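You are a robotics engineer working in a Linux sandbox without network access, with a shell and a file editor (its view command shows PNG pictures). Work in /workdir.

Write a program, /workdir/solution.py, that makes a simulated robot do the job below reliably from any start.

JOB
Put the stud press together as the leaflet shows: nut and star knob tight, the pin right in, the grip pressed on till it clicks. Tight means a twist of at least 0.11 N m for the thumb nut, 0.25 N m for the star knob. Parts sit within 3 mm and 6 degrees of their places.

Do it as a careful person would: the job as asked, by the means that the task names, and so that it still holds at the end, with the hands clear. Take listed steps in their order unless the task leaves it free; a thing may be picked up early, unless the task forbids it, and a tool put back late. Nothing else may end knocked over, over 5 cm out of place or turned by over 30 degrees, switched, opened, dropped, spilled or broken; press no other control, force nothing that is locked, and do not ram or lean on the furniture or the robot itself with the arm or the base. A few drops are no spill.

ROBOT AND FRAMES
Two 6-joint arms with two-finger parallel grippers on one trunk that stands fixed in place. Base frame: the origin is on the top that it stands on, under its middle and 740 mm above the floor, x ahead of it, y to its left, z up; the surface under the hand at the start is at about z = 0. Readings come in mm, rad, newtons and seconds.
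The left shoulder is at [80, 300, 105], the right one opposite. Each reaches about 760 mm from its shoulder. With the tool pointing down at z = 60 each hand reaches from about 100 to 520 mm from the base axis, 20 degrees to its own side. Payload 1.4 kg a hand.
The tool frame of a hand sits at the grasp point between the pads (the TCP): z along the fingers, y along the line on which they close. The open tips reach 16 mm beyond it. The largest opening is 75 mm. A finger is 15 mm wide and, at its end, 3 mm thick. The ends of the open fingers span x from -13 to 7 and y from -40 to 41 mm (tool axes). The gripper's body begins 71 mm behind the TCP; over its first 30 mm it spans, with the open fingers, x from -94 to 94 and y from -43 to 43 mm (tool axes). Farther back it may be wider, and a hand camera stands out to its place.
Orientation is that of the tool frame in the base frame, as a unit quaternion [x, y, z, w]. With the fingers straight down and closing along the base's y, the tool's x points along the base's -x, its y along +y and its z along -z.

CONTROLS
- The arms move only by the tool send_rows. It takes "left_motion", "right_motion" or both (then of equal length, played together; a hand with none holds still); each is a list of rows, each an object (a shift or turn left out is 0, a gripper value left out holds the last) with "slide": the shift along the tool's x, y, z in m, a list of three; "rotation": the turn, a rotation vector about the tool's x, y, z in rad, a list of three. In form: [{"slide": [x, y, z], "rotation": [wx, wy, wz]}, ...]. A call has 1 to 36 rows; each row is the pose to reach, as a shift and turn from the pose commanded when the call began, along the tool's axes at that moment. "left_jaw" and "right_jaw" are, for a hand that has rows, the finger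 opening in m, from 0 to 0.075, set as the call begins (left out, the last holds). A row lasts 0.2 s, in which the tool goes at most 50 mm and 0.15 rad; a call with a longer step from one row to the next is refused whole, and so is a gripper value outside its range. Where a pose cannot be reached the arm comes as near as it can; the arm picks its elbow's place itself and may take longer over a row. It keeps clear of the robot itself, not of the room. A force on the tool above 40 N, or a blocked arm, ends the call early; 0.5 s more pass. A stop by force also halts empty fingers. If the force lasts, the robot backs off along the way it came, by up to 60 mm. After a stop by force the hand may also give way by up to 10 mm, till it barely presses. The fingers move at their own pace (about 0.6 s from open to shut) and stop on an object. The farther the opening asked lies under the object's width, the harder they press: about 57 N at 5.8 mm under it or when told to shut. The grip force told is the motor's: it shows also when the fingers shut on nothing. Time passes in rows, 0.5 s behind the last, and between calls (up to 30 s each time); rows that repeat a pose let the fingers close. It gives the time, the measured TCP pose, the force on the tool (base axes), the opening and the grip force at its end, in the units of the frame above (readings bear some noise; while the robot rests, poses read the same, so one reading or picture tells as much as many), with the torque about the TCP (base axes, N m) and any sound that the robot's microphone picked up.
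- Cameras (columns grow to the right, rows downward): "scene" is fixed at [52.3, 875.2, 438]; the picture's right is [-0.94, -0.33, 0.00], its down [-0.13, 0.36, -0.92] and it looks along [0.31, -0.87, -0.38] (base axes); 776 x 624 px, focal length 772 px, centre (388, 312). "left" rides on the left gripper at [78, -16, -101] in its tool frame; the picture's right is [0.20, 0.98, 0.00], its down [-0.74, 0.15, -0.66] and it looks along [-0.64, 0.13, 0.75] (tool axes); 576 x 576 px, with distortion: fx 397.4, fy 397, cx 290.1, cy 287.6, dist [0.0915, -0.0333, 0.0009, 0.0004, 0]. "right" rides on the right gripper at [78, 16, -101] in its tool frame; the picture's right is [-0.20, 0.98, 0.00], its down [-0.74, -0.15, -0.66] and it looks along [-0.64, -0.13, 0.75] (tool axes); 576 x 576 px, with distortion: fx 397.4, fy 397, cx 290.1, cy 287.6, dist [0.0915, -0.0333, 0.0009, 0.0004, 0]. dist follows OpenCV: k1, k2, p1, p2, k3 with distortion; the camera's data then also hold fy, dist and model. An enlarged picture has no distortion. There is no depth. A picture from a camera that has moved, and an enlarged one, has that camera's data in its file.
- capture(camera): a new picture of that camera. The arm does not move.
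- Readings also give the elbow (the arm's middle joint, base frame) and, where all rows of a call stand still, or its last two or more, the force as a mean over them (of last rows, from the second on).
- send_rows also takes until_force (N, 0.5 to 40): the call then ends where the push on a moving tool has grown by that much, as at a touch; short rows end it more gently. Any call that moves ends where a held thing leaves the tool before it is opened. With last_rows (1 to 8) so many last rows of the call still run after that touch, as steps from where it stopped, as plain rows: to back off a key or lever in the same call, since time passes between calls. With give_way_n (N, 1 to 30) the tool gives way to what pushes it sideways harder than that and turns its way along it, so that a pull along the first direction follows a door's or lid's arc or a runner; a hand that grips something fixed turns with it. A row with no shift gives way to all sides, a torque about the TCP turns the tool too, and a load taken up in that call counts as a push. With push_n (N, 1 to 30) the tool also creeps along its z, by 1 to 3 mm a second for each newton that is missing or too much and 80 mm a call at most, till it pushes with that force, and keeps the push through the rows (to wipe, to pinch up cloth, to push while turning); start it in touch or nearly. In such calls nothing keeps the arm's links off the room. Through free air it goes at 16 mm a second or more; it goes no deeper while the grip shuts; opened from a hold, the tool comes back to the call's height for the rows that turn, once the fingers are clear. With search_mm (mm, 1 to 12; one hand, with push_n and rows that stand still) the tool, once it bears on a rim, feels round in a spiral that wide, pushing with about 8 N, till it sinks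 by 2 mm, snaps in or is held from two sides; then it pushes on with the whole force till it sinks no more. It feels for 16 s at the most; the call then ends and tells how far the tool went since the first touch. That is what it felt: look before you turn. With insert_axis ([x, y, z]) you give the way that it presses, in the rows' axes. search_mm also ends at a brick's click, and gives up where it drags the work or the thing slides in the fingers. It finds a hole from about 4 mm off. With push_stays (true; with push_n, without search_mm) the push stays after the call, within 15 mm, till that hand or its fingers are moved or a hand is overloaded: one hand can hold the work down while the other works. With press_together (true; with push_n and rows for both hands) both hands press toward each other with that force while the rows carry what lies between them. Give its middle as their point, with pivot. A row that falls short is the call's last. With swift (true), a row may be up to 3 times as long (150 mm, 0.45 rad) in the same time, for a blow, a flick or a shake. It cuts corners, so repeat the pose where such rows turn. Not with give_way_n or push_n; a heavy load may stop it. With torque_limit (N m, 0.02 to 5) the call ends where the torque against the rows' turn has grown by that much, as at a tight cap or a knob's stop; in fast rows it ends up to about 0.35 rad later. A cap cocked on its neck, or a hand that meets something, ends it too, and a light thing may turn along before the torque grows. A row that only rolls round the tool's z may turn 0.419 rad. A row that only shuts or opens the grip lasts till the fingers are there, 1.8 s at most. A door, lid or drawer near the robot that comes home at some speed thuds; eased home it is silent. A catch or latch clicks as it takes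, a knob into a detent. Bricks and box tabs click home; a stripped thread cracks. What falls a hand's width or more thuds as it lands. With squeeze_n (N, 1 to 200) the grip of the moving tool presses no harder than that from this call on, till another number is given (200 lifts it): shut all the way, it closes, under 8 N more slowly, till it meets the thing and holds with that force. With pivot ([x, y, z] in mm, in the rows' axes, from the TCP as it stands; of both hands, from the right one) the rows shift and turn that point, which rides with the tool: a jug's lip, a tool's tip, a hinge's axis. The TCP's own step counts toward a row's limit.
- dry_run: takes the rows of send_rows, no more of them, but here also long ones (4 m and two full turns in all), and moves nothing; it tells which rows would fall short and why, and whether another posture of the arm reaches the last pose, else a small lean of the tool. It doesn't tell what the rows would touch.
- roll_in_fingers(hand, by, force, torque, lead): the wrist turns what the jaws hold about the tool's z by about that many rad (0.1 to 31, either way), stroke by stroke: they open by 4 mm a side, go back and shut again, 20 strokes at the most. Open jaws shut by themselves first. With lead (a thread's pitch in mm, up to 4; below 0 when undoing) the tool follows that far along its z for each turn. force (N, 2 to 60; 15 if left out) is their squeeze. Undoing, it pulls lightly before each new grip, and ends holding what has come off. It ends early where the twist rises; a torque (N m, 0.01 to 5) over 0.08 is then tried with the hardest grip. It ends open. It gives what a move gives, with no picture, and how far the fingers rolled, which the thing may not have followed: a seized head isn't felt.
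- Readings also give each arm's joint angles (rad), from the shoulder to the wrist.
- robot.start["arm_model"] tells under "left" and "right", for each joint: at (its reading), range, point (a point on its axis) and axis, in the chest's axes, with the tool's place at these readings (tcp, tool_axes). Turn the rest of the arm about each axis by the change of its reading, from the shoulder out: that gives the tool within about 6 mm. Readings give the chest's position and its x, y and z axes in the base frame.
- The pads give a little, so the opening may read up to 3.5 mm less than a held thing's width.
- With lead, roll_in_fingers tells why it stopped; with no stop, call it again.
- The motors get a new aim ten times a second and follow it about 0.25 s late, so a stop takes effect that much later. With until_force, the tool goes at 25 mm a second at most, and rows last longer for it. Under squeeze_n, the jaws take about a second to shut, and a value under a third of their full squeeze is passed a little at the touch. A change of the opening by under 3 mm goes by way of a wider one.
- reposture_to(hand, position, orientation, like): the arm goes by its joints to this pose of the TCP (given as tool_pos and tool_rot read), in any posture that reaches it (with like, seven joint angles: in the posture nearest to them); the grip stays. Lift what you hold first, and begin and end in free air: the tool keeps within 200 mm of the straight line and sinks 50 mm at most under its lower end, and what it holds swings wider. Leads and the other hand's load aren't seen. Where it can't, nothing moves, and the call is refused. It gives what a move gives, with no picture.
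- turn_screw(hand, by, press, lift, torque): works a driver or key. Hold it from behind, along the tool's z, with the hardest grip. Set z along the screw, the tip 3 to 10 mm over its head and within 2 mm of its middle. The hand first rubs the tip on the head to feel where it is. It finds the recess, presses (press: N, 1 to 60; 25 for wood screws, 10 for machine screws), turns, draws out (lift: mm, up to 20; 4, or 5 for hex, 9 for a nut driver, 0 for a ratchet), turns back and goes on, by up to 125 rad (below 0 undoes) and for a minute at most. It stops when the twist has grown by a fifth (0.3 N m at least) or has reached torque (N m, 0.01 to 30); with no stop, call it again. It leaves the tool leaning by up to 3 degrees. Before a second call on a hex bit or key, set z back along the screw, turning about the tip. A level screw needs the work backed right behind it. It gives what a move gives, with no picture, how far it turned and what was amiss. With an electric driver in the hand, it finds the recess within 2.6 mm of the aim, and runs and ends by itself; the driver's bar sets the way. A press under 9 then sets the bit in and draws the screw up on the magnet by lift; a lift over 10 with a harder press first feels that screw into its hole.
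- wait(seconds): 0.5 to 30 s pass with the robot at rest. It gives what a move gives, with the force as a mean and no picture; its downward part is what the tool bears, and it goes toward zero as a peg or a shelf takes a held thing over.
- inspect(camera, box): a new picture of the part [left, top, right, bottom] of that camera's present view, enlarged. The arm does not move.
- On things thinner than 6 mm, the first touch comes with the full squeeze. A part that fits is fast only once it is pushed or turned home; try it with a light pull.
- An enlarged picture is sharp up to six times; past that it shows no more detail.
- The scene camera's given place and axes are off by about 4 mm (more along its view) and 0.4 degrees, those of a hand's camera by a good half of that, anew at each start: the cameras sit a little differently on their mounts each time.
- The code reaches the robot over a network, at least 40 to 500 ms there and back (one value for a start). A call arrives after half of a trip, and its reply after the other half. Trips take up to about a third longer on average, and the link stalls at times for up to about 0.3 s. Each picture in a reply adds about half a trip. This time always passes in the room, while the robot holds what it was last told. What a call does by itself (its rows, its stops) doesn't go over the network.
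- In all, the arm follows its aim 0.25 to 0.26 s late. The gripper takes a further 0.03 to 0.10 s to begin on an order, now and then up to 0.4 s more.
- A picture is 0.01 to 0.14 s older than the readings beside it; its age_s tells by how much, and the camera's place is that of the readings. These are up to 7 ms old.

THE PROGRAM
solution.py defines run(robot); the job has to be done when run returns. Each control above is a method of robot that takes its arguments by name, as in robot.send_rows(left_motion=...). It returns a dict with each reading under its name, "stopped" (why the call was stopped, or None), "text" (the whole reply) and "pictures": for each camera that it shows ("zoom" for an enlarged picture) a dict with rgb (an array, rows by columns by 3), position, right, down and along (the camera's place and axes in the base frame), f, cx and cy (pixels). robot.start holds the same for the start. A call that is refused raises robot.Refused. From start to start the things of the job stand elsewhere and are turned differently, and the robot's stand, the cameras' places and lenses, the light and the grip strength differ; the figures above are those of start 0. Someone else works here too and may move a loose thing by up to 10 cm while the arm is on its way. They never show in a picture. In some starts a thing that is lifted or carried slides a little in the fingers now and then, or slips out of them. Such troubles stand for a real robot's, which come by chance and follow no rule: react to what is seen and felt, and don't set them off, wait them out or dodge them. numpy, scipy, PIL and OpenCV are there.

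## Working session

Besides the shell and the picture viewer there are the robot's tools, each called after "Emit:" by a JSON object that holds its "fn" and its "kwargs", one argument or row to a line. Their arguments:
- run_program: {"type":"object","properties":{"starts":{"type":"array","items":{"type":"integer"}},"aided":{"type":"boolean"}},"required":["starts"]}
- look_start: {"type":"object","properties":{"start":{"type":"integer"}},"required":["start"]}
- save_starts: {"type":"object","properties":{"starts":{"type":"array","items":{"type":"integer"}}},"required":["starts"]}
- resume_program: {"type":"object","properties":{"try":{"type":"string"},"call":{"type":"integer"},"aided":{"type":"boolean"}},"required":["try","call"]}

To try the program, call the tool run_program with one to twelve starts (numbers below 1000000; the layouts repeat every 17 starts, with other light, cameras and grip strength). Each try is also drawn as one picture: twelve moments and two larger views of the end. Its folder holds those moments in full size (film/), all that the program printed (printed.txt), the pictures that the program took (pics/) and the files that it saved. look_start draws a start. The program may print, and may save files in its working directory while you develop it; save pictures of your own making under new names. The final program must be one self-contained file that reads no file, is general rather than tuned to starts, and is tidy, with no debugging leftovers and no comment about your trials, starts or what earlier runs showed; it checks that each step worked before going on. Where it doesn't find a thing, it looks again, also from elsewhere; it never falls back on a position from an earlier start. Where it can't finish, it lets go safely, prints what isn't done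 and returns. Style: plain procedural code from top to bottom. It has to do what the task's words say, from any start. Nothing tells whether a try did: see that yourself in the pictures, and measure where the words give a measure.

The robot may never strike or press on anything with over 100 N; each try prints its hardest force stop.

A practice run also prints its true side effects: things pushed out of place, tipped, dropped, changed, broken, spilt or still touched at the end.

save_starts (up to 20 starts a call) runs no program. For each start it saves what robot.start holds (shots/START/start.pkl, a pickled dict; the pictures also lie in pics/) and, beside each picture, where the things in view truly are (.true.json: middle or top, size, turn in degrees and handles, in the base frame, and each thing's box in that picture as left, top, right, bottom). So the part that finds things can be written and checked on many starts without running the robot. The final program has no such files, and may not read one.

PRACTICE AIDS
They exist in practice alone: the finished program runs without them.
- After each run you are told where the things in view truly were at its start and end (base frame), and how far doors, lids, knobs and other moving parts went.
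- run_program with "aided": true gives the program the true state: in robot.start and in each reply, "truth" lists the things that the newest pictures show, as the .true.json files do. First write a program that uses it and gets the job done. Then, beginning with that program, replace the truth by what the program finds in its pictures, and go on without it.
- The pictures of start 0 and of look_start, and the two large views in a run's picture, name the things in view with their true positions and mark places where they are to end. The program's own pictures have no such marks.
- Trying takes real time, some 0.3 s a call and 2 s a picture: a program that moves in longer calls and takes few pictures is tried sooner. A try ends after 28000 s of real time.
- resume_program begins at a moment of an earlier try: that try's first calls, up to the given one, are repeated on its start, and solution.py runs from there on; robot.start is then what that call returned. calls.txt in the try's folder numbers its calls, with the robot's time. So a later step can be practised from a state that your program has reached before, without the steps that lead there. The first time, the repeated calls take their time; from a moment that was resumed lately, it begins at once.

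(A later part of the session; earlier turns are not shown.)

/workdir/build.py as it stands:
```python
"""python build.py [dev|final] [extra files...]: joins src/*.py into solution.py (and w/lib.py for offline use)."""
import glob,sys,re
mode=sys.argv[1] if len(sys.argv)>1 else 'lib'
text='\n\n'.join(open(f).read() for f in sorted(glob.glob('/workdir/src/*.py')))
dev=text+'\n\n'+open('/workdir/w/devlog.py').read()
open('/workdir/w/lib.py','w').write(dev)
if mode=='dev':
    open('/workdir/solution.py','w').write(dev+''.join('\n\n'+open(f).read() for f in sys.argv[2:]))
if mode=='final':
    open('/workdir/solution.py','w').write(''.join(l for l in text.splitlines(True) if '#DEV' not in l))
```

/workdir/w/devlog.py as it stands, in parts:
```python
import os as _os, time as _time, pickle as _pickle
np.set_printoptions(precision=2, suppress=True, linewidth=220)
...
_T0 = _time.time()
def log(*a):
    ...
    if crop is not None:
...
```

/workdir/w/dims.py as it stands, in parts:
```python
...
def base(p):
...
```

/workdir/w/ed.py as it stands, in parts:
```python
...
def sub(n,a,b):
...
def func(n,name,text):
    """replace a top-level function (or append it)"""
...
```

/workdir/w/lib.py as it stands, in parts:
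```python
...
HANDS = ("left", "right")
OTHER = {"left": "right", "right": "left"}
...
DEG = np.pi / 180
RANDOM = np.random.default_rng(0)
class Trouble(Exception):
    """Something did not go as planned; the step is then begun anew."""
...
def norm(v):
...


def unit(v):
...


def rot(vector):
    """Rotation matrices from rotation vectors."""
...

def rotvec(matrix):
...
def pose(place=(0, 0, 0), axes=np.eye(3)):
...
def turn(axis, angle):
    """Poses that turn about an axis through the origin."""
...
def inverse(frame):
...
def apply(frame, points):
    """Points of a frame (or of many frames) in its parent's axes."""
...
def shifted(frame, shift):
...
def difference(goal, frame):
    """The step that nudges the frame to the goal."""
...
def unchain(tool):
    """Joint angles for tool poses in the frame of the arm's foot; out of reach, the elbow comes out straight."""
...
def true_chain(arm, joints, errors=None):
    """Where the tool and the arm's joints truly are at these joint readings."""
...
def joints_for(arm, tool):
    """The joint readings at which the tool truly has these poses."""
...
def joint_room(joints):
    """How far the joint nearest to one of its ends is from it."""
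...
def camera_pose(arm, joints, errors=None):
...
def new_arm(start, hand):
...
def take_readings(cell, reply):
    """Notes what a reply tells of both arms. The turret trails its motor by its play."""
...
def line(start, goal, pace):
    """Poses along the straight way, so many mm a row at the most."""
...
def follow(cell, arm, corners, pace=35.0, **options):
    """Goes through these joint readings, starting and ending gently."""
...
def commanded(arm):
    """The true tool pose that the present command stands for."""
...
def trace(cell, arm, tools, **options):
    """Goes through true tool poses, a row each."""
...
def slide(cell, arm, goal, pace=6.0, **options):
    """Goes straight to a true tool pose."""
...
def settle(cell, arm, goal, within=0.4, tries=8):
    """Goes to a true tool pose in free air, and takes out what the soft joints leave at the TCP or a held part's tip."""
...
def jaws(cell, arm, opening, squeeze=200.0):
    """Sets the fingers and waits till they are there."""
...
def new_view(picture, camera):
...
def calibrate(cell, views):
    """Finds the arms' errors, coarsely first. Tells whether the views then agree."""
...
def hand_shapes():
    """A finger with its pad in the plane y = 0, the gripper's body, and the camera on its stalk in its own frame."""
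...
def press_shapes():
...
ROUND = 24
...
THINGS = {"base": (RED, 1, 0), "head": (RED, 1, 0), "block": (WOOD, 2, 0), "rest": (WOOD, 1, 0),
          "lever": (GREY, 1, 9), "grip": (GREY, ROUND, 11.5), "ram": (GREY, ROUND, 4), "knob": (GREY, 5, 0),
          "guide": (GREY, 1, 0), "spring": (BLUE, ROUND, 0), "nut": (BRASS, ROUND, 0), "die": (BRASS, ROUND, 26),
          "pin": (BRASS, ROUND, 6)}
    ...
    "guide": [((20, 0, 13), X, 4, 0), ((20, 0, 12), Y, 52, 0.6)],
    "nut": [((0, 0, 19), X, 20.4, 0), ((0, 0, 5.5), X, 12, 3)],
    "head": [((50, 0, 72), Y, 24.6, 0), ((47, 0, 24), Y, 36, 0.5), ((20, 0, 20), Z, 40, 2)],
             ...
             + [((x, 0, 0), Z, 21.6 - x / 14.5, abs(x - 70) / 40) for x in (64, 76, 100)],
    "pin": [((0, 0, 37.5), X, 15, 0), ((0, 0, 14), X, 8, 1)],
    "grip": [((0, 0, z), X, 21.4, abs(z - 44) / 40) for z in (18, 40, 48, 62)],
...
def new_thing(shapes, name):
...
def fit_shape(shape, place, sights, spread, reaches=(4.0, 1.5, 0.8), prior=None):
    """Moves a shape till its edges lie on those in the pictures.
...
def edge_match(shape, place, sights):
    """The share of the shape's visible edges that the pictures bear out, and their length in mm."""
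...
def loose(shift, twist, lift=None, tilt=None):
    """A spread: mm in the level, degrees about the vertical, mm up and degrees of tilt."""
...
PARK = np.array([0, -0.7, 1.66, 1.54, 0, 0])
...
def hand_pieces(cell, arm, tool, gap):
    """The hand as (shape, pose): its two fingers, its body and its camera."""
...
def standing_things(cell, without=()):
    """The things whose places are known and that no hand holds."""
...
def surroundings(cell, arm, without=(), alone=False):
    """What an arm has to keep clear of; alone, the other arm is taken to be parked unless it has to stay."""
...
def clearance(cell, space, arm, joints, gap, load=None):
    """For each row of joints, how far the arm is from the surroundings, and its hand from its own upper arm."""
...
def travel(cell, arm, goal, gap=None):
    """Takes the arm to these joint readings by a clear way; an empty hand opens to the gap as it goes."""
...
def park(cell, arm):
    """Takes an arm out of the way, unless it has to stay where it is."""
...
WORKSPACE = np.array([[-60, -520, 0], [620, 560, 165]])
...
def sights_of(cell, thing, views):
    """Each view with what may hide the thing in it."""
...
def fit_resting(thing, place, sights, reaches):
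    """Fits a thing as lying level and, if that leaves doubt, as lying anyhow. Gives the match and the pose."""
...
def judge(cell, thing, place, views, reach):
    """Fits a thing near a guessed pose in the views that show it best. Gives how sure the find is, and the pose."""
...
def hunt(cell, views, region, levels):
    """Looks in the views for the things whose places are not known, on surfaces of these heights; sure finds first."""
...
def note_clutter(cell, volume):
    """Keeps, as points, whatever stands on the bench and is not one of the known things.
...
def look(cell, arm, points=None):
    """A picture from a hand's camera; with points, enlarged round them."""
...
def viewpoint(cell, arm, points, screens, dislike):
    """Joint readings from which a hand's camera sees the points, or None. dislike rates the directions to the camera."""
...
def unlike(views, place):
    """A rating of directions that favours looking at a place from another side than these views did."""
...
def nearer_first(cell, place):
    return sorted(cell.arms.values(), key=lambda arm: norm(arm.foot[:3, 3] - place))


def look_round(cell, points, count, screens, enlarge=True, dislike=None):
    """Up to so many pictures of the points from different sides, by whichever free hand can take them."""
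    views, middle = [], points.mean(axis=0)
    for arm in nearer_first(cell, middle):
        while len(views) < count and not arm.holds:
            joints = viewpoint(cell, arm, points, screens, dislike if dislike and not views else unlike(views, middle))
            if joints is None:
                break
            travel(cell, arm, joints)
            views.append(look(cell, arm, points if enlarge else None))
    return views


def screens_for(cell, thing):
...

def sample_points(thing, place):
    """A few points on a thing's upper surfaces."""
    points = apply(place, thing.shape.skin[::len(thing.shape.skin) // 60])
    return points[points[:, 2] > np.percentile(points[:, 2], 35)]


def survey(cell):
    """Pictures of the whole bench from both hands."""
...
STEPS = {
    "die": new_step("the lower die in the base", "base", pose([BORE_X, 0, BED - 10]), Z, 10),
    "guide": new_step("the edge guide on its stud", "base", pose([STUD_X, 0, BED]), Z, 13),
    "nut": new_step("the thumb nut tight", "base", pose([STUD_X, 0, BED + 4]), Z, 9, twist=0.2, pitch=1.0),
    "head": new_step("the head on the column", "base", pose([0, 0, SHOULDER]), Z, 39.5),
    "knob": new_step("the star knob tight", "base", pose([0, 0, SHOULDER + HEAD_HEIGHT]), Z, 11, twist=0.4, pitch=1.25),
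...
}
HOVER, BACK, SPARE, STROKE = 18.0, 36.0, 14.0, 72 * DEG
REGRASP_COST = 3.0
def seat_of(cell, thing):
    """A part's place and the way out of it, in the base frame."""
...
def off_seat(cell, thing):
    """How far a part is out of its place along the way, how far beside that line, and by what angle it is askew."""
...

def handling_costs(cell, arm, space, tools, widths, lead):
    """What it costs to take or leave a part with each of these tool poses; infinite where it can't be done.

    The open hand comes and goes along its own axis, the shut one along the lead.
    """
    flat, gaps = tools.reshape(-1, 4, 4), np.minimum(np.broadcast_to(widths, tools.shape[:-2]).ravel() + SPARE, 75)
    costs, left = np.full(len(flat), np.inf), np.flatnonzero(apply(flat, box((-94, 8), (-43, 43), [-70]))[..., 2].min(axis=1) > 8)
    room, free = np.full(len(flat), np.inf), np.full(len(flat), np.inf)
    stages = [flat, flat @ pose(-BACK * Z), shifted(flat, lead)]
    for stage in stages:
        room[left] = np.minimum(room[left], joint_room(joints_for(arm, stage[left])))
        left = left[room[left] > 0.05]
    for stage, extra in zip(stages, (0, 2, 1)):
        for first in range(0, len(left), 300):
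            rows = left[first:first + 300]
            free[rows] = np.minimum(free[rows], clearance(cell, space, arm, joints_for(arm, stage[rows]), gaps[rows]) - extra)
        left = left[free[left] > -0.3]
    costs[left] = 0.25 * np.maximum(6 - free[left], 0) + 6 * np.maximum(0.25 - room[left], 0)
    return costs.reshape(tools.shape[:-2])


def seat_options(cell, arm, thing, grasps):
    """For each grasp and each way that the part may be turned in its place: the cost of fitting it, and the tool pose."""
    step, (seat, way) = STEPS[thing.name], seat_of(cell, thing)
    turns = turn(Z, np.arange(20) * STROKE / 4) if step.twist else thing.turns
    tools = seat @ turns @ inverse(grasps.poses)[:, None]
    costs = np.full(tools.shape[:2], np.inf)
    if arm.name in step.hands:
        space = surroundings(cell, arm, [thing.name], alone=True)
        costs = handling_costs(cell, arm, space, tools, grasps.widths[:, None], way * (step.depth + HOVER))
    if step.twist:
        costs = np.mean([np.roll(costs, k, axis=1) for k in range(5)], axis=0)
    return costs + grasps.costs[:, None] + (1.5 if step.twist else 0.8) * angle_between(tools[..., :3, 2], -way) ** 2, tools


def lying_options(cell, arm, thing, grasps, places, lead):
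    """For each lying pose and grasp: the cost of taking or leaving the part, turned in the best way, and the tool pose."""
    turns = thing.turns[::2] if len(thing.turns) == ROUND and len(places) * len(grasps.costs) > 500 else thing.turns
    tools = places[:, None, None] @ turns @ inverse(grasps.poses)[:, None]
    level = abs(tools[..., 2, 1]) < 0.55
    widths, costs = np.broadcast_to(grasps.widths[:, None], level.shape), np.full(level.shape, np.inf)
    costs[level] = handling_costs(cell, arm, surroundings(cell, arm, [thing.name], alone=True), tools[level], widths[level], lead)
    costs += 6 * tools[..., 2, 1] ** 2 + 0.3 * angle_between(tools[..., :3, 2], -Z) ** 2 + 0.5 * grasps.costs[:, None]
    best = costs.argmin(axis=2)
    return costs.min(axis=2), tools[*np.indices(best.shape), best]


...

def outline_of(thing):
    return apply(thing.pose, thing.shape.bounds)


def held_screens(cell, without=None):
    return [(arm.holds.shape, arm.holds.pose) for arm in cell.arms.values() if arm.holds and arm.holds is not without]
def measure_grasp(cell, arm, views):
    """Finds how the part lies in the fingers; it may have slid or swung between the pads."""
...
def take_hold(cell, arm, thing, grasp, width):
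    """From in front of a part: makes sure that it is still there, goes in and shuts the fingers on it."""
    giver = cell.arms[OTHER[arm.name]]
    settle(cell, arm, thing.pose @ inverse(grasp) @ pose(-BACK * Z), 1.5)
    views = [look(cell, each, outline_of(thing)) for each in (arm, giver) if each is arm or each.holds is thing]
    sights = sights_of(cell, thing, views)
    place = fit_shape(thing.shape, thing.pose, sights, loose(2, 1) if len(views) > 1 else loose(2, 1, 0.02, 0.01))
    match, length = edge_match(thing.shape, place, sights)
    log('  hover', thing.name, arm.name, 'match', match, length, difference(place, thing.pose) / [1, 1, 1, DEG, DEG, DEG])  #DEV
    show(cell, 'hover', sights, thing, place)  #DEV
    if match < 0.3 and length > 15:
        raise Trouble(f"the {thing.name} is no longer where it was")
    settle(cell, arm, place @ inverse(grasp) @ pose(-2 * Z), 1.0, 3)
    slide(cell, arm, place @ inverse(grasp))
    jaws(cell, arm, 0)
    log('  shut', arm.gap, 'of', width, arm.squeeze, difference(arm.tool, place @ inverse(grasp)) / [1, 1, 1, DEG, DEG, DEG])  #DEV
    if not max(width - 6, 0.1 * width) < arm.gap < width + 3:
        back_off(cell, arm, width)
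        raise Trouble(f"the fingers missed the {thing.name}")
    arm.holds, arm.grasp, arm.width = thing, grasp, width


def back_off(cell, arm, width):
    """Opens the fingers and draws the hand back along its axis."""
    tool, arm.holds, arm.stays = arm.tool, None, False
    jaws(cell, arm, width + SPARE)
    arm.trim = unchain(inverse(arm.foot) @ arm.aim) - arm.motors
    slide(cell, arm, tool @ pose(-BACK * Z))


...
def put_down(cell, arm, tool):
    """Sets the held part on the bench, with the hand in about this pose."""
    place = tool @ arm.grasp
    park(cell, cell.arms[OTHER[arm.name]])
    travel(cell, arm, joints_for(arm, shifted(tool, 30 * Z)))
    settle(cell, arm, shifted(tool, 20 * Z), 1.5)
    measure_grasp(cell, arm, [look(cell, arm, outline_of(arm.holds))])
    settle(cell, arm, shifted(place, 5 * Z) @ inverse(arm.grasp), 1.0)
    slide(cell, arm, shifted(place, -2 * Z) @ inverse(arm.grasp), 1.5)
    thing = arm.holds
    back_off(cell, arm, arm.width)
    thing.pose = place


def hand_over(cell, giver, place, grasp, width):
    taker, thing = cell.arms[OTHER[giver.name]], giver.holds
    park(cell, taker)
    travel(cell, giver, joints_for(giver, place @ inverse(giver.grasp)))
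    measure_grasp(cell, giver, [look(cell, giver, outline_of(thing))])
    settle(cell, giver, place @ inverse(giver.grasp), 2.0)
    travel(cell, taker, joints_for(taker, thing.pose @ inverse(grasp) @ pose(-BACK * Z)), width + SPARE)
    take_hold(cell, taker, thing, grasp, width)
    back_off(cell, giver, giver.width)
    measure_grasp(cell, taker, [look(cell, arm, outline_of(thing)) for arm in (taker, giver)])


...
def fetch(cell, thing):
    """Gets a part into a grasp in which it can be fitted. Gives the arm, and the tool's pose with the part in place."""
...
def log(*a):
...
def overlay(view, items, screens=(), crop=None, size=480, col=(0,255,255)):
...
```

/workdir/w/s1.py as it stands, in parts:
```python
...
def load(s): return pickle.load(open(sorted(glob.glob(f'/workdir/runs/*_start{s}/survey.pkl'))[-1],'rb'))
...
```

```bash
cd /workdir && python3 - <<'E'
import sys; sys.path.insert(0,'/workdir/w')
from ed import *
sub(11,"HOVER, BACK, SPARE, STROKE = 18.0, 36.0, 14.0, 72 * DEG","HOVER, BACK = 18.0, 36.0\nSPARE, LEAVE = 14.0, 8.0")
sub(11,"def handling_costs(cell, arm, space, tools, widths, lead):","def handling_costs(cell, arm, space, tools, gaps, lead):")
sub(11,"np.minimum(np.broadcast_to(widths, tools.shape[:-2]).ravel() + SPARE, 75)","np.broadcast_to(gaps, tools.shape[:-2]).ravel()")
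sub(11,"turn(Z, np.arange(20) * STROKE / 4) if step.twist","turn(Z, np.arange(0, 360, 15) * DEG) if step.twist")
sub(11,"tools, grasps.widths[:, None], way","tools, grasps.widths[:, None] + LEAVE, way")
sub(11,"for k in range(5)], axis=0)","for k in range(4)], axis=0)")
sub(11,"widths, costs = np.broadcast_to(grasps.widths[:, None], level.shape)","gaps, costs = np.broadcast_to(grasps.widths[:, None] + SPARE, level.shape)")
sub(11,"tools[level], widths[level], lead)","tools[level], gaps[level], lead)")
sub(6,'"nut": [((0, 0, 19), X, 20.4, 0),','"nut": [((0, 0, 20), X, 20.4, 0),')
sub(6,'"pin": [((0, 0, 37.5), X, 15, 0),','"pin": [((0, 0, 37.5), X, 15, 0), ((0, 0, 40), X, 15, 0.6),')
sub(12,"def back_off(cell, arm, width):","def back_off(cell, arm, gap):")
sub(12,"    jaws(cell, arm, width + SPARE)\n","    jaws(cell, arm, gap)\n")
sub(12,"        back_off(cell, arm, width)\n","        back_off(cell, arm, width + SPARE)\n")
sub(12,"back_off(cell, arm, arm.width)","back_off(cell, arm, arm.width + SPARE)")
sub(12,"back_off(cell, giver, giver.width)","back_off(cell, giver, giver.width + SPARE)")
func(10,'search','''
def search(cell, views):
    """Finds out from a survey which loose things still lie where they did, and where the others are."""
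    for thing in standing_things(cell):
        if not thing.fitted and judge(cell, thing, thing.pose, views, 3.0)[0] < 0.5:
            thing.pose = None
    for thing in cell.things.values():
        thing.checked &= thing.pose is not None
    note_clutter(cell, hunt(cell, views, WORKSPACE, [0]))
''')
func(10,'look_closely','''
def look_closely(cell, thing, count):
    """Fits a thing in enlarged pictures, a round one either way round. Tells whether it is there."""
    guesses, dislike = [thing.pose], None
    if len(thing.turns) == ROUND:
        guesses.append(thing.pose @ pose(2 * thing.shape.bounds.mean(axis=0)) @ turn(X, np.pi))
    if thing.name == "grip":
        dislike = lambda ways: -3 * abs(ways @ thing.pose[:3, 2])
    views = look_round(cell, sample_points(thing, thing.pose), outline_of(thing), count, screens_for(cell, thing), dislike)
    sights = sights_of(cell, thing, views)
    match, place = max((fit_resting(thing, guess, sights, (4.0, 1.5, 0.8)) for guess in guesses), key=lambda find: find[0])
    log(' close', thing.name, len(views), 'match', match, difference(place, thing.pose) / [1, 1, 1, DEG, DEG, DEG], place[:3, 3])  #DEV
    show(cell, 'close', sights, thing, place)  #DEV
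    if thing.name == "spring" and place[2, 2] < 0:
        place = place @ inverse(guesses[0]) @ guesses[1]
    if views:
        thing.pose = place if match > 0.35 else None
    return thing.pose is not None
''')
func(10,'locate','''
def locate(cell, thing):
    """Makes sure of where a thing is; if it is not there, looks the whole bench over."""
    for _ in range(3):
        if thing.pose is None:
            search(cell, survey(cell))
        if thing.pose is not None and (thing.checked or look_closely(cell, thing, 2 if thing.name in STEPS else 4)):
            thing.checked = True
            return
    raise Trouble(f"the {thing.name} is nowhere to be seen")
''')
func(10,'look_round','''
def look_round(cell, points, outline, count, screens, dislike=None):
    """Up to so many pictures of the points from different sides, by whichever hand can take them."""
    views, middle = [], points.mean(axis=0)
    for arm in nearer_first(cell, middle):
        while len(views) < count and not arm.stays:
            park(cell, cell.arms[OTHER[arm.name]])
            joints = viewpoint(cell, arm, points, screens, dislike if dislike and not views else unlike(views, middle))
            if joints is None:
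                break
            travel(cell, arm, joints)
            views.append(look(cell, arm, outline))
    return views
''')
sub(10,"key=lambda arm: norm(arm.foot[:3, 3] - place))","key=lambda arm: (arm.holds is not None, norm(arm.foot[:3, 3] - place)))")
func(12,'outline_of','')
sub(10,"def sample_points(","def outline_of(thing):\n    return apply(thing.pose, thing.shape.bounds)\n\n\ndef sample_points(")
E
cat > src/13_assembling.py <<'E'
# ---------------------------------------------------------------- fitting parts

def anchor(cell, view, thing):
    """Corrects a view's pose so that the part's host lies in the picture where it is known to be."""
    host, axes = cell.things[STEPS[thing.name].host], view.pose[:3, :3]
    sights = [(view, view.screens + screens_for(cell, host) + held_screens(cell))]
    found = fit_shape(host.shape, host.pose, sights, block_diag(axes * [1, 1, 0.1], 0.01 * DEG * axes), (3.0, 1.5, 0.7))
    match, length = edge_match(host.shape, found, sights)
    log('   anchor', view.camera, match, length, (found - host.pose)[:3, 3])  #DEV
    if match > 0.25 and length > 40:
        view.pose = host.pose @ inverse(found) @ view.pose
    return view


def seat_views(cell, thing, arms, middle, reach=42.0):
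    """Enlarged pictures round a point of the press from these hands, placed by the press itself."""
    return [anchor(cell, look(cell, arm, middle + reach * np.r_[np.eye(3), -np.eye(3)]), thing) for arm in arms]


def post_watcher(cell, arm, tools, mouth):
    """Brings the other hand's camera to watch from the side, clear of these tool poses. Gives the arms that can look."""
    thing, watcher, way = arm.holds, cell.arms[OTHER[arm.name]], seat_of(cell, arm.holds)[1]
    if watcher.stays:
        return [arm, watcher]
    own = unit(np.cross(way, np.cross(camera_pose(arm, arm.joints)[:3, 3] - mouth, way)))
    points = mouth + 10 * way + RANDOM.uniform(-9, 9, (40, 3))
    arm.booked = list(joints_for(arm, np.array(tools)))
    joints = viewpoint(cell, watcher, points, screens_for(cell, thing), lambda ways: 2 * (ways @ own) ** 2 + 2 * abs(ways @ way - 0.3))
    arm.booked = []
    if joints is None:
        return [arm]
    travel(cell, watcher, joints)
    return [arm, watcher]


def line_up(cell, arm, lookers, place):
    """Brings the held part to a pose just off the press, as the cameras see it."""
    for _ in range(3):
        before = arm.grasp
        settle(cell, arm, place @ inverse(arm.grasp), 0.35)
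        measure_grasp(cell, arm, seat_views(cell, arm.holds, lookers, place[:3, 3]))
        if norm(difference(arm.grasp, before) * [1, 1, 1, 20, 20, 20]) < 0.6:
            break
    settle(cell, arm, place @ inverse(arm.grasp), 0.3)


def feed_in(cell, arm, seat, way):
    """Feeds the held part to its seat, the command a little ahead of it, and wriggles it where it sticks.

    Gives how far it is still out.
    """
    thing, stuck = arm.holds, 0
    across = unit(np.cross(way, [1, 2, 3]))
    out = (thing.pose - seat)[:3, 3] @ way
    while stuck < 4 and (out > 0.4 + 0.5 * stuck):
        goal = shifted(seat, way * max(out - 5 - stuck, -2.5 - 2 * stuck)) @ inverse(arm.grasp)
        circle = [shifted(goal, 1.3 * stuck * rot(way * angle) @ across) for angle in np.arange(0, 12.6, 0.7) if stuck]
        reply = trace(cell, arm, [*line(commanded(arm), goal, 1.5), *circle, goal])
        before, out = out, (thing.pose - seat)[:3, 3] @ way
        stuck = 0 if out < before - 1.2 else stuck + 1
        log('   feed', out, stuck, difference(thing.pose, seat) / [1, 1, 1, DEG, DEG, DEG], arm.force, arm.gap)  #DEV
        if reply["stopped"]:
            break
    return out


def insert(cell, arm, tool):
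    """Carries the held part to the press and puts it into its place. Gives the arms whose cameras see it."""
    thing, seat = arm.holds, tool @ arm.grasp
    step, way = STEPS[thing.name], seat_of(cell, thing)[1]
    mouth, hover = seat[:3, 3] + way * step.depth, shifted(tool, way * (step.depth + HOVER))
    park(cell, cell.arms[OTHER[arm.name]])
    travel(cell, arm, joints_for(arm, hover))
    settle(cell, arm, hover, 2.0)
    swept = [seat @ turn(Z, angle) @ inverse(arm.grasp) for angle in ((-0.8, -0.4, 0, 0.4) if step.twist else (0,))]
    lookers = post_watcher(cell, arm, swept + [tool @ pose(-BACK * Z)], mouth)
    measure_grasp(cell, arm, [look(cell, each, outline_of(thing)) for each in lookers])
    end = shifted(seat, way * (step.depth - 1.0)) if step.twist else seat
    for attempt in range(4):
        line_up(cell, arm, lookers, shifted(seat, way * (step.depth + 5)))
        if feed_in(cell, arm, end, way) < 2.5:
            return lookers
        measure_grasp(cell, arm, seat_views(cell, thing, lookers, mouth))
    slide(cell, arm, hover)
    raise Trouble(f"the {thing.name} would not go in")


def tighten(cell, arm, lookers):
    thing, step = arm.holds, STEPS[arm.holds.name]
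    seat, way = seat_of(cell, thing)
    measure_grasp(cell, arm, seat_views(cell, thing, lookers, seat[:3, 3] + 15 * way))
    log('  on thread', off_seat(cell, thing))
    place = pose(seat[:3, 3] + way * off_seat(cell, thing)[0]) @ turn(Z, rotvec(thing.pose)[2])
    angles = np.arange(-120, 121, 4) * DEG
    joints = joints_for(arm, pose(seat[:3, 3], place[:3, :3]) @ turn(Z, angles) @ inverse(arm.grasp))
    fine = (joint_room(joints) > 0.04) & (clearance(cell, surroundings(cell, arm), arm, joints, arm.width + LEAVE) > -0.3)
    fine[30] = True
    stretch = ndimage.label(fine)[0]
    low, high = angles[stretch == stretch[30]][[0, -1]]
    if len(thing.turns) == 5:
        high = low + (high - low) // (72 * DEG) * 72 * DEG
    log('  strokes', low / DEG, high / DEG)
    start = 0.0
    for stroke in range(int(9 * 2 * np.pi / (high - low))):
        for angle in np.linspace(start, low, 3)[1:]:
            reply = trace(cell, arm, shifted(place, -3 * way) @ turn(Z, np.linspace(start, angle, int((start - angle) / 0.1) + 2)) @ inverse(arm.grasp))
            start = angle
            log('   turn', stroke, angle / DEG, np.array(off_seat(cell, thing)), arm.force, arm.torque, arm.gap, arm.squeeze, (unchain(inverse(arm.foot) @ arm.aim) - arm.motors) / DEG)
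        arm.holds = None
        jaws(cell, arm, arm.width + LEAVE - 2)
        if stroke % 3 == 0:
            inspect_seat(cell, thing, lookers)
            place[:3, 3] = seat[:3, 3] + way * off_seat(cell, thing)[0]
        trace(cell, arm, place @ turn(Z, np.linspace(low, high, int((high - low) / 0.12) + 2)) @ inverse(arm.grasp))
        jaws(cell, arm, 0, 10)
        arm.holds, start = thing, high


def inspect_seat(cell, thing, lookers):
    """Measures a part that was let go in its place."""
    sights = sights_of(cell, thing, seat_views(cell, thing, lookers, outline_of(thing).mean(axis=0), max(42.0, thing.shape.radius)))
    thing.pose = fit_shape(thing.shape, thing.pose, sights, loose(2, 1), (4.0, 2.0, 1.0, 0.6))
    match = edge_match(thing.shape, thing.pose, sights)[0]
    log('  seated', thing.name, 'match', match, np.array(off_seat(cell, thing)) / [1, 1, DEG], difference(thing.pose, seat_of(cell, thing)[0]) / [1, 1, 1, DEG, DEG, DEG])  #DEV
    show(cell, 'seated', sights, thing, thing.pose)  #DEV
    return match


def fit_part(cell, thing):
    arm, tool = fetch(cell, thing)
    snapshot(cell, 'held ' + thing.name)  #DEV
    lookers = insert(cell, arm, tool)
    if STEPS[thing.name].twist:
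        tighten(cell, arm, lookers)
    back_off(cell, arm, arm.width + LEAVE)
    match, (out, beside, askew) = inspect_seat(cell, thing, lookers), off_seat(cell, thing)
    if match < 0.3 or np.hypot(out, beside) > 2.0 or askew > 5 * DEG:
        raise Trouble(f"the {thing.name} does not sit right")
    thing.fitted = True
E
cat > src/14_job.py <<'E'
# ---------------------------------------------------------------- the job

def new_cell(robot):
    """All that is known of the robot and the bench."""
    start, shapes = robot.start, {**hand_shapes(), **press_shapes()}
    cell = Record(robot=robot, arms={hand: new_arm(start, hand) for hand in HANDS}, shapes=shapes, bench={},
                  lenses={hand: new_view(start["pictures"][hand], hand) for hand in HANDS},
                  things={name: new_thing(shapes, name) for name in THINGS}, clutter=np.zeros((1, 3)))
    take_readings(cell, start)
    return cell


def get_bearings(cell):
    """Calibrates the arms, finds the things and measures the press's base."""
    for arm in cell.arms.values():
        follow(cell, arm, np.array([[0, -0.2, 1.26, 1.6, 0, 0], PARK]), jaw=4)
    views = survey(cell)
    if not calibrate(cell, views):
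        raise Trouble("the pictures of the bench do not agree")
    for view in views:
        arm = cell.arms[view.camera]
        view.screens = hand_pieces(cell, arm, true_chain(arm, view.joints)[0], view.gap)[:3]
    take_readings(cell, cell.robot.wait(seconds=0.5))
    keep(cell, 'survey', views)  #DEV
    search(cell, views)
    locate(cell, cell.things["base"])
    cell.things["base"].fitted = True


def run(robot):
    cell = resumed(robot)  #DEV
    if not cell:
        cell = new_cell(Counted(robot))
        get_bearings(cell)
    for name in PLAN:
        thing = cell.things[name]
        for attempt in range(2):
            if not thing.fitted:
                snapshot(cell, 'before ' + name)  #DEV
                try:
                    fit_part(cell, thing)
                except Trouble as trouble:
                    log('TROUBLE', trouble)
                    print(trouble)
        if any(arm.holds for arm in cell.arms.values()):
            return
E
cat >> w/devlog.py <<'E'
_N=[0]
def show(cell, tag, sights, thing, place):
    if _LOG is None or not sights: return
    _N[0]+=1; ims=[]
    for view,screens in sights:
        items=[(thing.shape,place)]
        if tag in('grasp','seated') and thing.name in STEPS:
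            h=cell.things[STEPS[thing.name].host]
            if h.pose is not None: items.append((h.shape,h.pose))
        ims.append(overlay(view,items,screens,size=576))
    cv2.imwrite(f'{_N[0]:03d}_{tag}_{thing.name}.jpg',np.hstack(ims)); log('      pic',_N[0])
    vs=[]
    for v,s in sights:
        w=Record(**v.__dict__); w.shades=w.colours=None; w.rgb=cv2.imencode('.png',v.rgb)[1]
        names={id(x):n for n,x in cell.shapes.items()}; w.screens=[(names[id(a)],b) for a,b in s]; vs.append(w)
    _pickle.dump((thing.name,thing.pose,place,vs),open(f'{_N[0]:03d}.pkl','wb'))
class Counted:
    def __init__(s, robot, n=0): s.r=robot; s.n=n; s.start=robot.start; s.Refused=robot.Refused; s.t=0; s.f=open('replies.txt','w')
    def __getattr__(s, name):
        f=getattr(s.r,name)
        def call(**k):
            s.n+=1; r=f(**k); s.t=r.get('t',s.t)
            print('#',s.n,name,{a:(len(b) if 'motion' in a else b) for a,b in k.items()},'\n'+r['text'],file=s.f,flush=True)
            for l in r['text'].splitlines():
                if any(w in l.lower() for w in ('sound','heard','click','thud','crack','microphone')): log('SOUND',s.n,l)
            return r
        return call
def keep(cell, tag, views):
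    robot,cell.robot=cell.robot,None
    _pickle.dump((cell,views,None,{}),open(f'{tag}.pkl','wb')); cell.robot=robot
def snapshot(cell, tag):
    robot=cell.robot; r=robot.wait(seconds=0.5); cell.robot=None
    _pickle.dump((robot.n,cell),open(f'snap_{robot.n}.pkl','wb')); cell.robot=robot
    open('/workdir/w/snaps.txt','a').write(f"{_os.getcwd()}/snap_{robot.n}.pkl {r['t']} {sum(r['left_tool_pos'])+sum(r['right_tool_pos'])}\n")
    log('SNAP',tag,'call',robot.n,'t',r['t'],'cpu',_time.process_time())
def resumed(robot):
    S=robot.start
    if S['t']<1: return None
    rows=[l.split() for l in open('/workdir/w/snaps.txt')]
    f=min(rows,key=lambda r:abs(float(r[1])-S['t'])+abs(float(r[2])-sum(S['left_tool_pos'])-sum(S['right_tool_pos'])))
    n,cell=_pickle.load(open(f[0],'rb')); log('RESUMED',f,S['t']); cell.robot=Counted(robot,n); take_readings(cell,S)
    return cell
E
echo 'PLAN=["die","guide","head","spring","ram"]' > w/plan.py
python3 build.py dev w/plan.py; python3 -c "
import os; print(os.environ.get('OPENBLAS_NUM_THREADS'), os.environ.get('OMP_NUM_THREADS'))"; cd w; time python3 -c "
from lib import *
s={**hand_shapes(),**press_shapes()}; t={n:new_thing(s,n) for n in THINGS}; print({n:len(x.grasps.costs) for n,x in t.items()})"
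```

```text
None None
{'base': 0, 'head': 205, 'block': 0, 'rest': 0, 'lever': 508, 'grip': 272, 'ram': 104, 'knob': 167, 'guide': 169, 'spring': 72, 'nut': 85, 'die': 72, 'pin': 184}
real	0m5.721s
user	0m6.654s
sys	0m0.387s
```

Emit:
{"fn": "run_program", "kwargs": {
  "starts": [0,7]
}}

```text
start 0: the program ran to its end; ended at 1714 s after 863 calls; force stops 0; side effects: none; picture: runs/007_start0/film.png
truly, at the start (base frame, mm): lower die middle [425.0, 359.0, 37.0], turned -81.0 degrees; edge guide middle [337.0, 425.0, 10.0], turned -94.0 degrees; press head middle [447.0, -68.0, 48.0], turned -49.0 degrees; return spring middle [338.0, 317.0, 13.0], turned -55.0 degrees; press ram middle [432.0, 314.0, 58.0], turned -81.0 degrees; press lever middle [257.0, -181.0, 16.0], turned 9.0 degrees; pivot pin middle [469.0, 104.0, 22.0], turned -27.0 degrees; thumb nut middle [336.0, 230.0, 12.0], turned 84.0 degrees; star knob middle [219.0, 165.0, 13.0], turned 68.0 degrees; lever grip middle [312.0, -162.0, 23.0], turned 9.0 degrees; parts block middle [432.0, 314.0, 18.0], turned -81.0 degrees; lever rest middle [283.0, -167.0, 9.0], turned -81.0 degrees; press leaflet middle [630.0, 71.0, 133.0], turned -91.0 degrees
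truly, at the end (base frame, mm): lower die middle [350.0, 52.0, 25.0], turned 65.0 degrees; edge guide middle [350.0, 95.0, 34.0], turned -90.0 degrees; press head middle [350.0, 97.0, 153.0], turned -90.0 degrees; return spring middle [351.0, 51.0, 156.0], turned 65.0 degrees; press ram middle [351.0, 52.0, 123.0], turned -2.0 degrees; press lever middle [257.0, -181.0, 16.0], turned 9.0 degrees; pivot pin middle [469.0, 104.0, 22.0], turned -27.0 degrees; thumb nut middle [336.0, 230.0, 12.0], turned 84.0 degrees; star knob middle [219.0, 165.0, 13.0], turned 68.0 degrees; lever grip middle [312.0, -162.0, 23.0], turned 9.0 degrees; lever rest middle [283.0, -167.0, 9.0], turned -81.0 degrees; press leaflet middle [630.0, 71.0, 133.0], turned -91.0 degrees; parts block middle [432.0, 313.0, 18.0], turned -82.0 degrees
the die would not go in
the spring does not sit right
the spring does not sit right

start 7: the program ran to its end; ended at 1526 s after 804 calls; force stops 0; side effects: press ram is still touched; picture: runs/007_start7/film.png
truly, at the start (base frame, mm): lower die middle [298.0, 217.0, 37.0], turned -63.0 degrees; edge guide middle [460.0, 62.0, 10.0], turned -72.0 degrees; press head middle [143.0, -199.0, 48.0], turned 86.0 degrees; return spring middle [427.0, -90.0, 13.0], turned -3.0 degrees; press ram middle [318.0, 177.0, 58.0], turned -63.0 degrees; press lever middle [221.0, -293.0, 16.0], turned -9.0 degrees; pivot pin middle [478.0, -39.0, 22.0], turned 102.0 degrees; thumb nut middle [181.0, 152.0, 12.0], turned 34.0 degrees; star knob middle [198.0, -49.0, 13.0], turned -164.0 degrees; lever grip middle [279.0, -292.0, 23.0], turned -9.0 degrees; letter s type middle [375.0, 433.0, 24.0], turned -90.0 degrees;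 parts block middle [318.0, 177.0, 18.0], turned -63.0 degrees; lever rest middle [249.0, -288.0, 9.0], turned -99.0 degrees; type stick middle [375.0, 475.0, 9.0], turned -90.0 degrees; type stick middle [280.0, 475.0, 9.0], turned -90.0 degrees; letter z type middle [280.0, 517.0, 24.0], turned -90.0 degrees
truly, at the end (base frame, mm): lower die middle [350.0, -98.0, 25.0], turned 47.0 degrees; press head middle [143.0, -203.0, 48.0], turned 86.0 degrees; return spring middle [145.0, -155.0, 53.0], turned 70.0 degrees; press ram middle [143.0, -157.0, 141.0], turned 171.0 degrees; press lever middle [221.0, -293.0, 16.0], turned -9.0 degrees; pivot pin middle [478.0, -39.0, 22.0], turned 102.0 degrees; thumb nut middle [181.0, 152.0, 12.0], turned 34.0 degrees; star knob middle [198.0, -49.0, 13.0], turned -164.0 degrees; lever grip middle [279.0, -292.0, 23.0], turned -9.0 degrees; lever rest middle [249.0, -288.0, 9.0], turned -99.0 degrees; parts block middle [318.0, 178.0, 18.0], turned -63.0 degrees
the left arm has no clear way
the left arm has no clear way
the spring does not sit right
the spring does not sit right
the ram would not go in
the ram would not go in
```

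```bash
cd /workdir/runs/007_start0 && grep -v settle log.txt | grep -v ' pic ' | cut -c1-170 | head -150
```

```text
[92] calib 4232 0.47 0.87 0.61 2.14 33
[96] calib 5226 0.21 0.97 0.76 2.14 33
[100] calib 6679 0.15 0.98 0.75 2.14 33
[112] hunt base (0.82, 337, 107, 27, 1.0)
[118] hunt head (0.97, 431, -73, 25, 1.0) (0.62, 428, -69, 25, 1.0) (0.44, 433, -69, 21, 0.0)
[119] hunt block (1.03, 418, 308, 17, 1.0) (1.02, 418, 308, 17, 1.0)
[120] hunt rest (0.64, 266, -171, 6, 1.0) (0.44, 269, -172, 6, 1.0) (0.31, 295, -173, 6, 1.0)
[120] hunt lever (0.95, 239, -181, 15, -0.0)
[121] hunt grip (0.91, 296, -164, 22, -0.0) (0.89, 296, -165, 21, -0.0)
[121] hunt ram (0.8, 418, 308, 66, 1.0)
[129] hunt knob (0.83, 203, 158, 13, 1.0) (0.55, 204, 158, 17, 0.0) (0.55, 204, 159, 16, -0.0)
[137] hunt guide (0.86, 322, 410, 6, 1.0) (0.86, 322, 410, 6, 1.0)
[139] hunt spring (0.74, 325, 312, 12, -1.0) (0.7, 325, 312, 12, -1.0) (0.7, 325, 312, 12, 1.0)
[140] hunt nut (0.74, 322, 225, 15, 1.0)
[140] hunt die (0.74, 411, 353, 40, 1.0) (0.25, 424, 260, 41, 1.0)
[141] hunt pin (0.85, 454, 98, 28, 1.0) (0.28, 426, 265, 35, 1.0)
[164]  close base 4 match 0.49 [ 0.47 -0.89  0.3  -0.18  0.01  0.14] [336.52 134.12   0.89]
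[164] SNAP before die call 87 t 238.50 cpu 61.36
[173]  close die 2 match 0.91 [-0.44 -0.57  0.05 -0.   -0.   -6.83] [411.48 352.97  26.39]
[173]  plan die 3.45 pick_up left 0
[178]   hover die left match 0.92 144.41 [ 0.25 -0.23  0.    0.    0.    0.02]
[181]   shut 18.50 of 20 57.30 [ 0.27 -0.56  1.12  0.01 -0.03 -0.14]
[185]   grasp die 1 match 0.88 0 [-1.31 -0.44  1.4   0.02 -0.46 -0.  ] gap 18.50
[185]  plan die 0.88 None left 0
[186] SNAP held die call 105 t 279.30 cpu 64.44
[201]   grasp die 2 match 0.88 0 [ 0.93 -0.47 -1.06  0.    0.65  0.02] gap 18.50
[209]    anchor left 0.80 272.13 [-0.39  1.51 -0.78]
[210]    anchor right 0.58 535.39 [-0.36  0.09  0.59]
[210]   grasp die 2 match 0.89 0 [-0.97  1.52 -0.29  0.11 -0.53  0.01] gap 18.50
[218]    anchor left 0.81 277.02 [-0.62  1.68 -0.71]
[219]    anchor right 0.61 532.50 [-0.13  0.19  0.22]
[219]   grasp die 2 match 0.89 0 [ 0.18  0.21  0.01  0.09 -0.01  0.01] gap 18.50
[227]    feed 13.13 0 [ 0.73 -0.56 13.13 -0.2  -0.31 -0.05] [ 0.67 -0.45 -0.13] 18.50
[228]    feed 11.71 0 [ 0.54 -0.61 11.72 -0.31 -0.34 -0.09] [ 0.61 -0.6   0.01] 18.50
[229]    feed 11.11 1 [ 0.54 -0.62 11.12 -0.32 -0.33 -0.14] [ 0.48 -0.59 -0.06] 18.50
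[232]    feed 10.03 2 [ 1.32 -1.55 10.04 -0.62 -0.53  0.  ] [-1.1   0.81  0.07] 18.50
[235]    feed 9.86 3 [ 2.02 -1.37  9.87 -0.76 -0.91 -0.1 ] [-1.56  1.54  0.68] 18.50
[239]    feed 9.79 4 [ 3.75 -1.23  9.8  -0.91 -1.29 -0.02] [-1.56  1.79  0.66] 18.50
[239]    anchor left 0.79 266.78 [-0.67  1.35 -0.63]
[240]    anchor right 0.63 547.88 [ 0.19  0.23 -0.2 ]
[240]   grasp die 2 match 0.91 0 [ 0.46 -0.33 -0.46 -0.01 -0.26  0.01] gap 18.50
[249]    anchor left 0.81 274.25 [-0.61  1.72 -0.69]
[250]    anchor right 0.64 533.08 [ 0.3   0.24 -0.03]
[250]   grasp die 2 match 0.89 0 [-0.65  0.36  0.58  0.06  0.1   0.01] gap 18.50
[258]    anchor left 0.81 267.74 [-0.39  1.85 -0.81]
[259]    anchor right 0.62 534.74 [0.22 0.21 0.21]
[259]   grasp die 2 match 0.89 0 [-0.43  0.07  0.24  0.04  0.14  0.01] gap 18.50
[268]    feed 11.73 0 [ 0.1   0.23 11.73 -0.05 -0.11  0.25] [ 0.25 -0.21 -0.1 ] 18.50
[269]    feed 9.43 0 [ 0.49 -0.13  9.43 -0.05 -0.11  0.29] [0.09 0.2  1.79] 18.50
[270]    feed 9.18 1 [ 0.51 -0.18  9.18 -0.24 -0.28  0.28] [ 0.8  -0.97  3.34] 18.50
[273]    feed 9.07 2 [ 1.1   0.23  9.07 -0.19 -0.5   0.4 ] [-1.05  0.39  2.22] 18.50
[277]    feed 8.91 3 [ 1.14  0.02  8.91 -0.38 -0.66  0.3 ] [-2.23  1.52  2.87] 18.50
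[280]    feed 9.04 4 [ 2.1  -0.    9.04 -0.41 -1.01  0.04] [-1.69  1.81  2.64] 18.50
[281]    anchor left 0.81 257.46 [ 0.06  2.17 -1.36]
[282]    anchor right 0.62 539.92 [0.53 0.47 0.39]
[282]   grasp die 2 match 0.89 0 [-0.54  0.06 -0.59 -0.01 -0.11  0.  ] gap 18.50
[291]    anchor left 0.81 279.80 [-0.22  1.43 -0.76]
[292]    anchor right 0.61 544.22 [-0.2   0.11  0.37]
[292]   grasp die 2 match 0.89 0 [ 0.77 -0.58  0.43  0.13  0.15  0.01] gap 18.50
[300]    anchor left 0.81 282.84 [-0.42  1.28 -0.54]
[301]    anchor right 0.59 540.56 [-0.43  0.01  0.51]
[301]   grasp die 2 match 0.89 0 [ 0.25 -0.11  0.24  0.13  0.02  0.01] gap 18.50
[306]    feed 12.33 0 [ 0.08 -1.19 12.34 -0.26 -0.04  0.18] [ 0.43 -0.25  0.14] 18.50
[307]    feed 9.91 0 [ 0.07 -1.38  9.91 -0.34 -0.18  0.18] [ 0.5  -0.61  0.14] 18.50
[308]    feed 9.51 1 [-0.13 -1.19  9.51 -0.35 -0.18  0.11] [-0.31  0.43  1.04] 18.50
[310]    feed 9.36 2 [ 0.61 -0.72  9.37 -0.37 -0.54  0.17] [-1.06  1.15  0.98] 18.50
[314]    feed 9.20 3 [ 1.13 -0.81  9.2  -0.54 -0.82  0.16] [-1.71  1.62  1.12] 18.50
[317]    feed 8.84 4 [ 1.14 -1.68  8.85 -0.62 -0.95 -0.09] [-1.95  2.37  1.76] 18.50
[318]    anchor left 0.80 262.94 [-0.17  1.86 -1.16]
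[319]    anchor right 0.58 536.17 [-0.32  0.05  0.64]
[319]   grasp die 2 match 0.89 0 [-0.45  0.37 -0.87 -0.02 -0.39  0.  ] gap 18.50
[327]    anchor left 0.81 270.55 [-0.46  1.82 -0.79]
[328]    anchor right 0.60 528.86 [-0.22  0.12  0.56]
[328]   grasp die 2 match 0.89 0 [0.16 0.16 0.68 0.04 0.27 0.01] gap 18.50
[332]    anchor left 0.80 273.69 [-0.44  1.56 -0.71]
[333]    anchor right 0.60 536.34 [-0.24  0.12  0.51]
[333]   grasp die 2 match 0.89 0 [ 0.19 -0.27  0.02  0.06  0.06  0.01] gap 18.50
[341]    feed 11.52 0 [ 0.85  0.13 11.52  0.   -0.36  0.02] [-0.16  0.19  0.36] 18.50
[342]    feed 9.77 0 [ 0.99 -0.57  9.77 -0.22 -0.41 -0.06] [ 0.44 -0.51  1.44] 18.50
[343]    feed 9.67 1 [ 1.04 -0.6   9.67 -0.22 -0.41 -0.03] [ 0.11 -0.88  2.81] 18.50
[346]    feed 9.50 2 [ 1.59 -0.17  9.51 -0.36 -0.8   0.04] [-0.87  0.76  1.68] 18.50
[350]    feed 9.36 3 [ 2.15 -0.07  9.36 -0.42 -1.05  0.  ] [-1.85  1.89  1.74] 18.50
[353]    feed 9.57 4 [ 3.18 -1.24  9.58 -0.62 -1.2  -0.45] [-1.7   2.29  1.82] 18.50
[354]    anchor left 0.78 268.07 [-0.66  1.25 -0.63]
[355]    anchor right 0.59 546.77 [-0.17  0.13  0.34]
[355]   grasp die 2 match 0.90 0 [ 0.79 -0.29 -0.65 -0.01 -0.17  0.01] gap 18.50
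[356] TROUBLE the die would not go in
[357] SNAP before die call 249 t 540.10 cpu 70.90
[358]  plan die 1.24 None left 0
[360] SNAP held die call 250 t 542.80 cpu 72.27
[373]   grasp die 2 match 0.89 0 [-0.63 -1.22  1.67 -0.02  0.11 -0.02] gap 18.50
[380]    anchor left 0.80 277.76 [-0.44  1.42 -0.67]
[381]    anchor right 0.61 426.63 [-0.31 -0.21 -0.27]
[381]   grasp die 2 match 0.88 0 [ 0.01  1.42 -0.82  0.05  0.36 -0.04] gap 18.50
[389]    anchor left 0.80 277.37 [-0.66  1.53 -0.62]
[389]    anchor right 0.61 423.29 [-0.43 -0.27 -0.16]
[390]   grasp die 2 match 0.87 0 [ 0.21  0.17  0.02  0.07  0.15 -0.03] gap 18.50
[397]    feed 11.13 0 [ 0.66 -0.77 11.14  0.02 -0.07 -0.02] [ 0.13  0.15 -0.09] 18.50
[398]    feed 9.41 0 [ 0.92 -0.77  9.41 -0.06 -0.21 -0.01] [ 0.72 -0.82  1.65] 18.50
[399]    feed 9.30 1 [ 0.93 -0.97  9.31 -0.06 -0.21 -0.01] [ 0.24 -0.23  3.77] 18.50
[402]    feed 9.14 2 [ 1.26 -0.94  9.15 -0.22 -0.49 -0.01] [-0.61  0.9   2.04] 18.50
[405]    feed 8.97 3 [ 1.82 -0.63  8.97 -0.37 -0.87 -0.13] [-1.33  1.43  2.11] 18.50
[408]    feed 8.95 4 [ 2.1  -0.99  8.96 -0.34 -0.98 -0.13] [-2.12  2.24  2.68] 18.50
[409]    anchor left 0.80 261.44 [-0.18  1.94 -1.21]
[410]    anchor right 0.60 419.28 [-0.12  0.08 -0.68]
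[410]   grasp die 2 match 0.90 0 [-0.64  0.14 -0.8  -0.02 -0.45 -0.04] gap 18.50
[413]    anchor left 0.79 273.09 [-0.53  1.7  -0.77]
[414]    anchor right 0.60 413.95 [-0.21 -0.12 -0.4 ]
[414]   grasp die 2 match 0.88 0 [ 0.48 -0.02  0.64  0.02  0.4  -0.03] gap 18.50
[419]    anchor left 0.81 275.36 [-0.34  1.65 -0.87]
[420]    anchor right 0.61 423.05 [-0.32 -0.17 -0.33]
[420]   grasp die 2 match 0.87 0 [-0.22 -0.1   0.07 -0.    0.15 -0.03] gap 18.50
[422]    feed 11.43 0 [ 0.08 -0.23 11.43 -0.08 -0.06  0.02] [-1.44  1.07 -0.65] 18.50
[423]    feed 9.60 0 [ 0.66 -0.79  9.61 -0.19 -0.08 -0.  ] [-0.14 -0.69  0.1 ] 18.50
[424]    feed 9.50 1 [ 0.76 -0.89  9.51 -0.19 -0.08 -0.  ] [ 0.15 -0.57  2.34] 18.50
[427]    feed 9.37 2 [ 1.12 -0.93  9.37 -0.28 -0.22 -0.12] [-1.44  0.93  1.44] 18.50
[430]    feed 9.35 3 [ 1.82 -0.91  9.36 -0.64 -0.66 -0.12] [-1.57  1.66  1.3 ] 18.50
[433]    feed 9.20 4 [ 3.52 -1.56  9.2  -0.7  -0.9  -0.12] [-1.68  1.91  1.59] 18.50
[433]    anchor left 0.75 268.53 [-0.94  1.3  -0.42]
[434]    anchor right 0.61 411.65 [-0.19 -0.02 -0.56]
[434]   grasp die 2 match 0.89 0 [ 1.26 -0.25 -0.69 -0.04 -0.38  0.  ] gap 18.50
[443]    anchor left 0.81 274.75 [-0.32  1.51 -0.71]
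[444]    anchor right 0.61 435.92 [-0.2  -0.14 -0.38]
[444]   grasp die 2 match 0.88 0 [-1.32  0.13  0.97  0.    0.35 -0.02] gap 18.50
[452]    anchor left 0.80 281.77 [-0.35  1.54 -0.87]
[453]    anchor right 0.60 419.87 [-0.24 -0.14 -0.38]
[453]   grasp die 2 match 0.87 0 [ 0.19  0.01 -0.43 -0.02 -0.07 -0.03] gap 18.50
[458]    feed 13.39 0 [ 0.8  -1.22 13.39 -0.37 -0.16 -0.13] [ 0.49  0.1  -0.18] 18.50
[459]    feed 11.11 0 [-0.09 -0.75 11.11 -0.37 -0.17 -0.07] [ 0.7  -0.79  0.12] 18.50
[460]    feed 10.69 1 [ 0.47 -1.13 10.69 -0.34 -0.28 -0.07] [0.23 0.05 0.02] 18.50
[463]    feed 9.66 2 [ 0.35 -0.95  9.67 -0.42 -0.42 -0.07] [-0.52  0.45  0.98] 18.50
[466]    feed 9.48 3 [ 0.92 -0.91  9.49 -0.56 -0.8  -0.22] [-1.45  1.62  1.24] 18.50
[469]    feed 9.41 4 [ 1.7  -1.83  9.42 -0.76 -0.97 -0.24] [-0.69  1.55  1.58] 18.50
[470]    anchor left 0.80 266.22 [-0.4   1.73 -1.  ]
[471]    anchor right 0.61 427.03 [-0.27 -0.02 -0.63]
[471]   grasp die 2 match 0.90 0 [-0.01  0.14 -0.38 -0.03 -0.37 -0.04] gap 18.50
[479]    anchor left 0.81 275.67 [-0.45  1.58 -0.74]
[480]    anchor right 0.61 427.73 [-0.22 -0.13 -0.43]
[480]   grasp die 2 match 0.87 0 [-0.04 -0.05  0.65  0.03  0.28 -0.04] gap 18.50
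[488]    anchor left 0.81 270.49 [-0.37  1.62 -0.88]
[489]    anchor right 0.61 427.63 [-0.28 -0.16 -0.43]
[489]   grasp die 2 match 0.87 0 [-0.03 -0.04 -0.26  0.04 -0.03 -0.03] gap 18.50
[496]    feed 12.43 0 [-0.22  0.34 12.43 -0.12 -0.21  0.17] [-1.49  1.06 -0.41] 18.50
[498]    feed 10.04 0 [ 0.08  0.09 10.04 -0.12 -0.22  0.21] [ 0.24 -0.19  0.12] 18.50
[499]    feed 8.21 0 [-0.76  0.55  8.21  0.05  0.06  0.14] [ 0.32 -0.6   0.18] 18.50
[500]    feed 6.42 0 [-0.63  0.99  6.41  0.08 -0.05  0.2 ] [0.18 0.24 0.44] 18.50
[501]    feed 4.00 0 [-0.74  0.34  4.   -0.06  0.04  0.09] [-0.63 -0.13  0.31] 18.50
[502]    feed 2.23 0 [-0.58  0.53  2.23  0.05  0.06  0.2 ] [-0.13  0.18 -0.03] 18.50
[503]    feed 0.41 0 [-0.72  0.4   0.41 -0.06  0.04  0.07] [ 0.75 -0.71  0.28] 18.50
[504]    feed 0.41 1 [-0.72  0.4   0.41 -0.06  0.04  0.07] [ 0.03 -0.16 -0.11] 18.50
```

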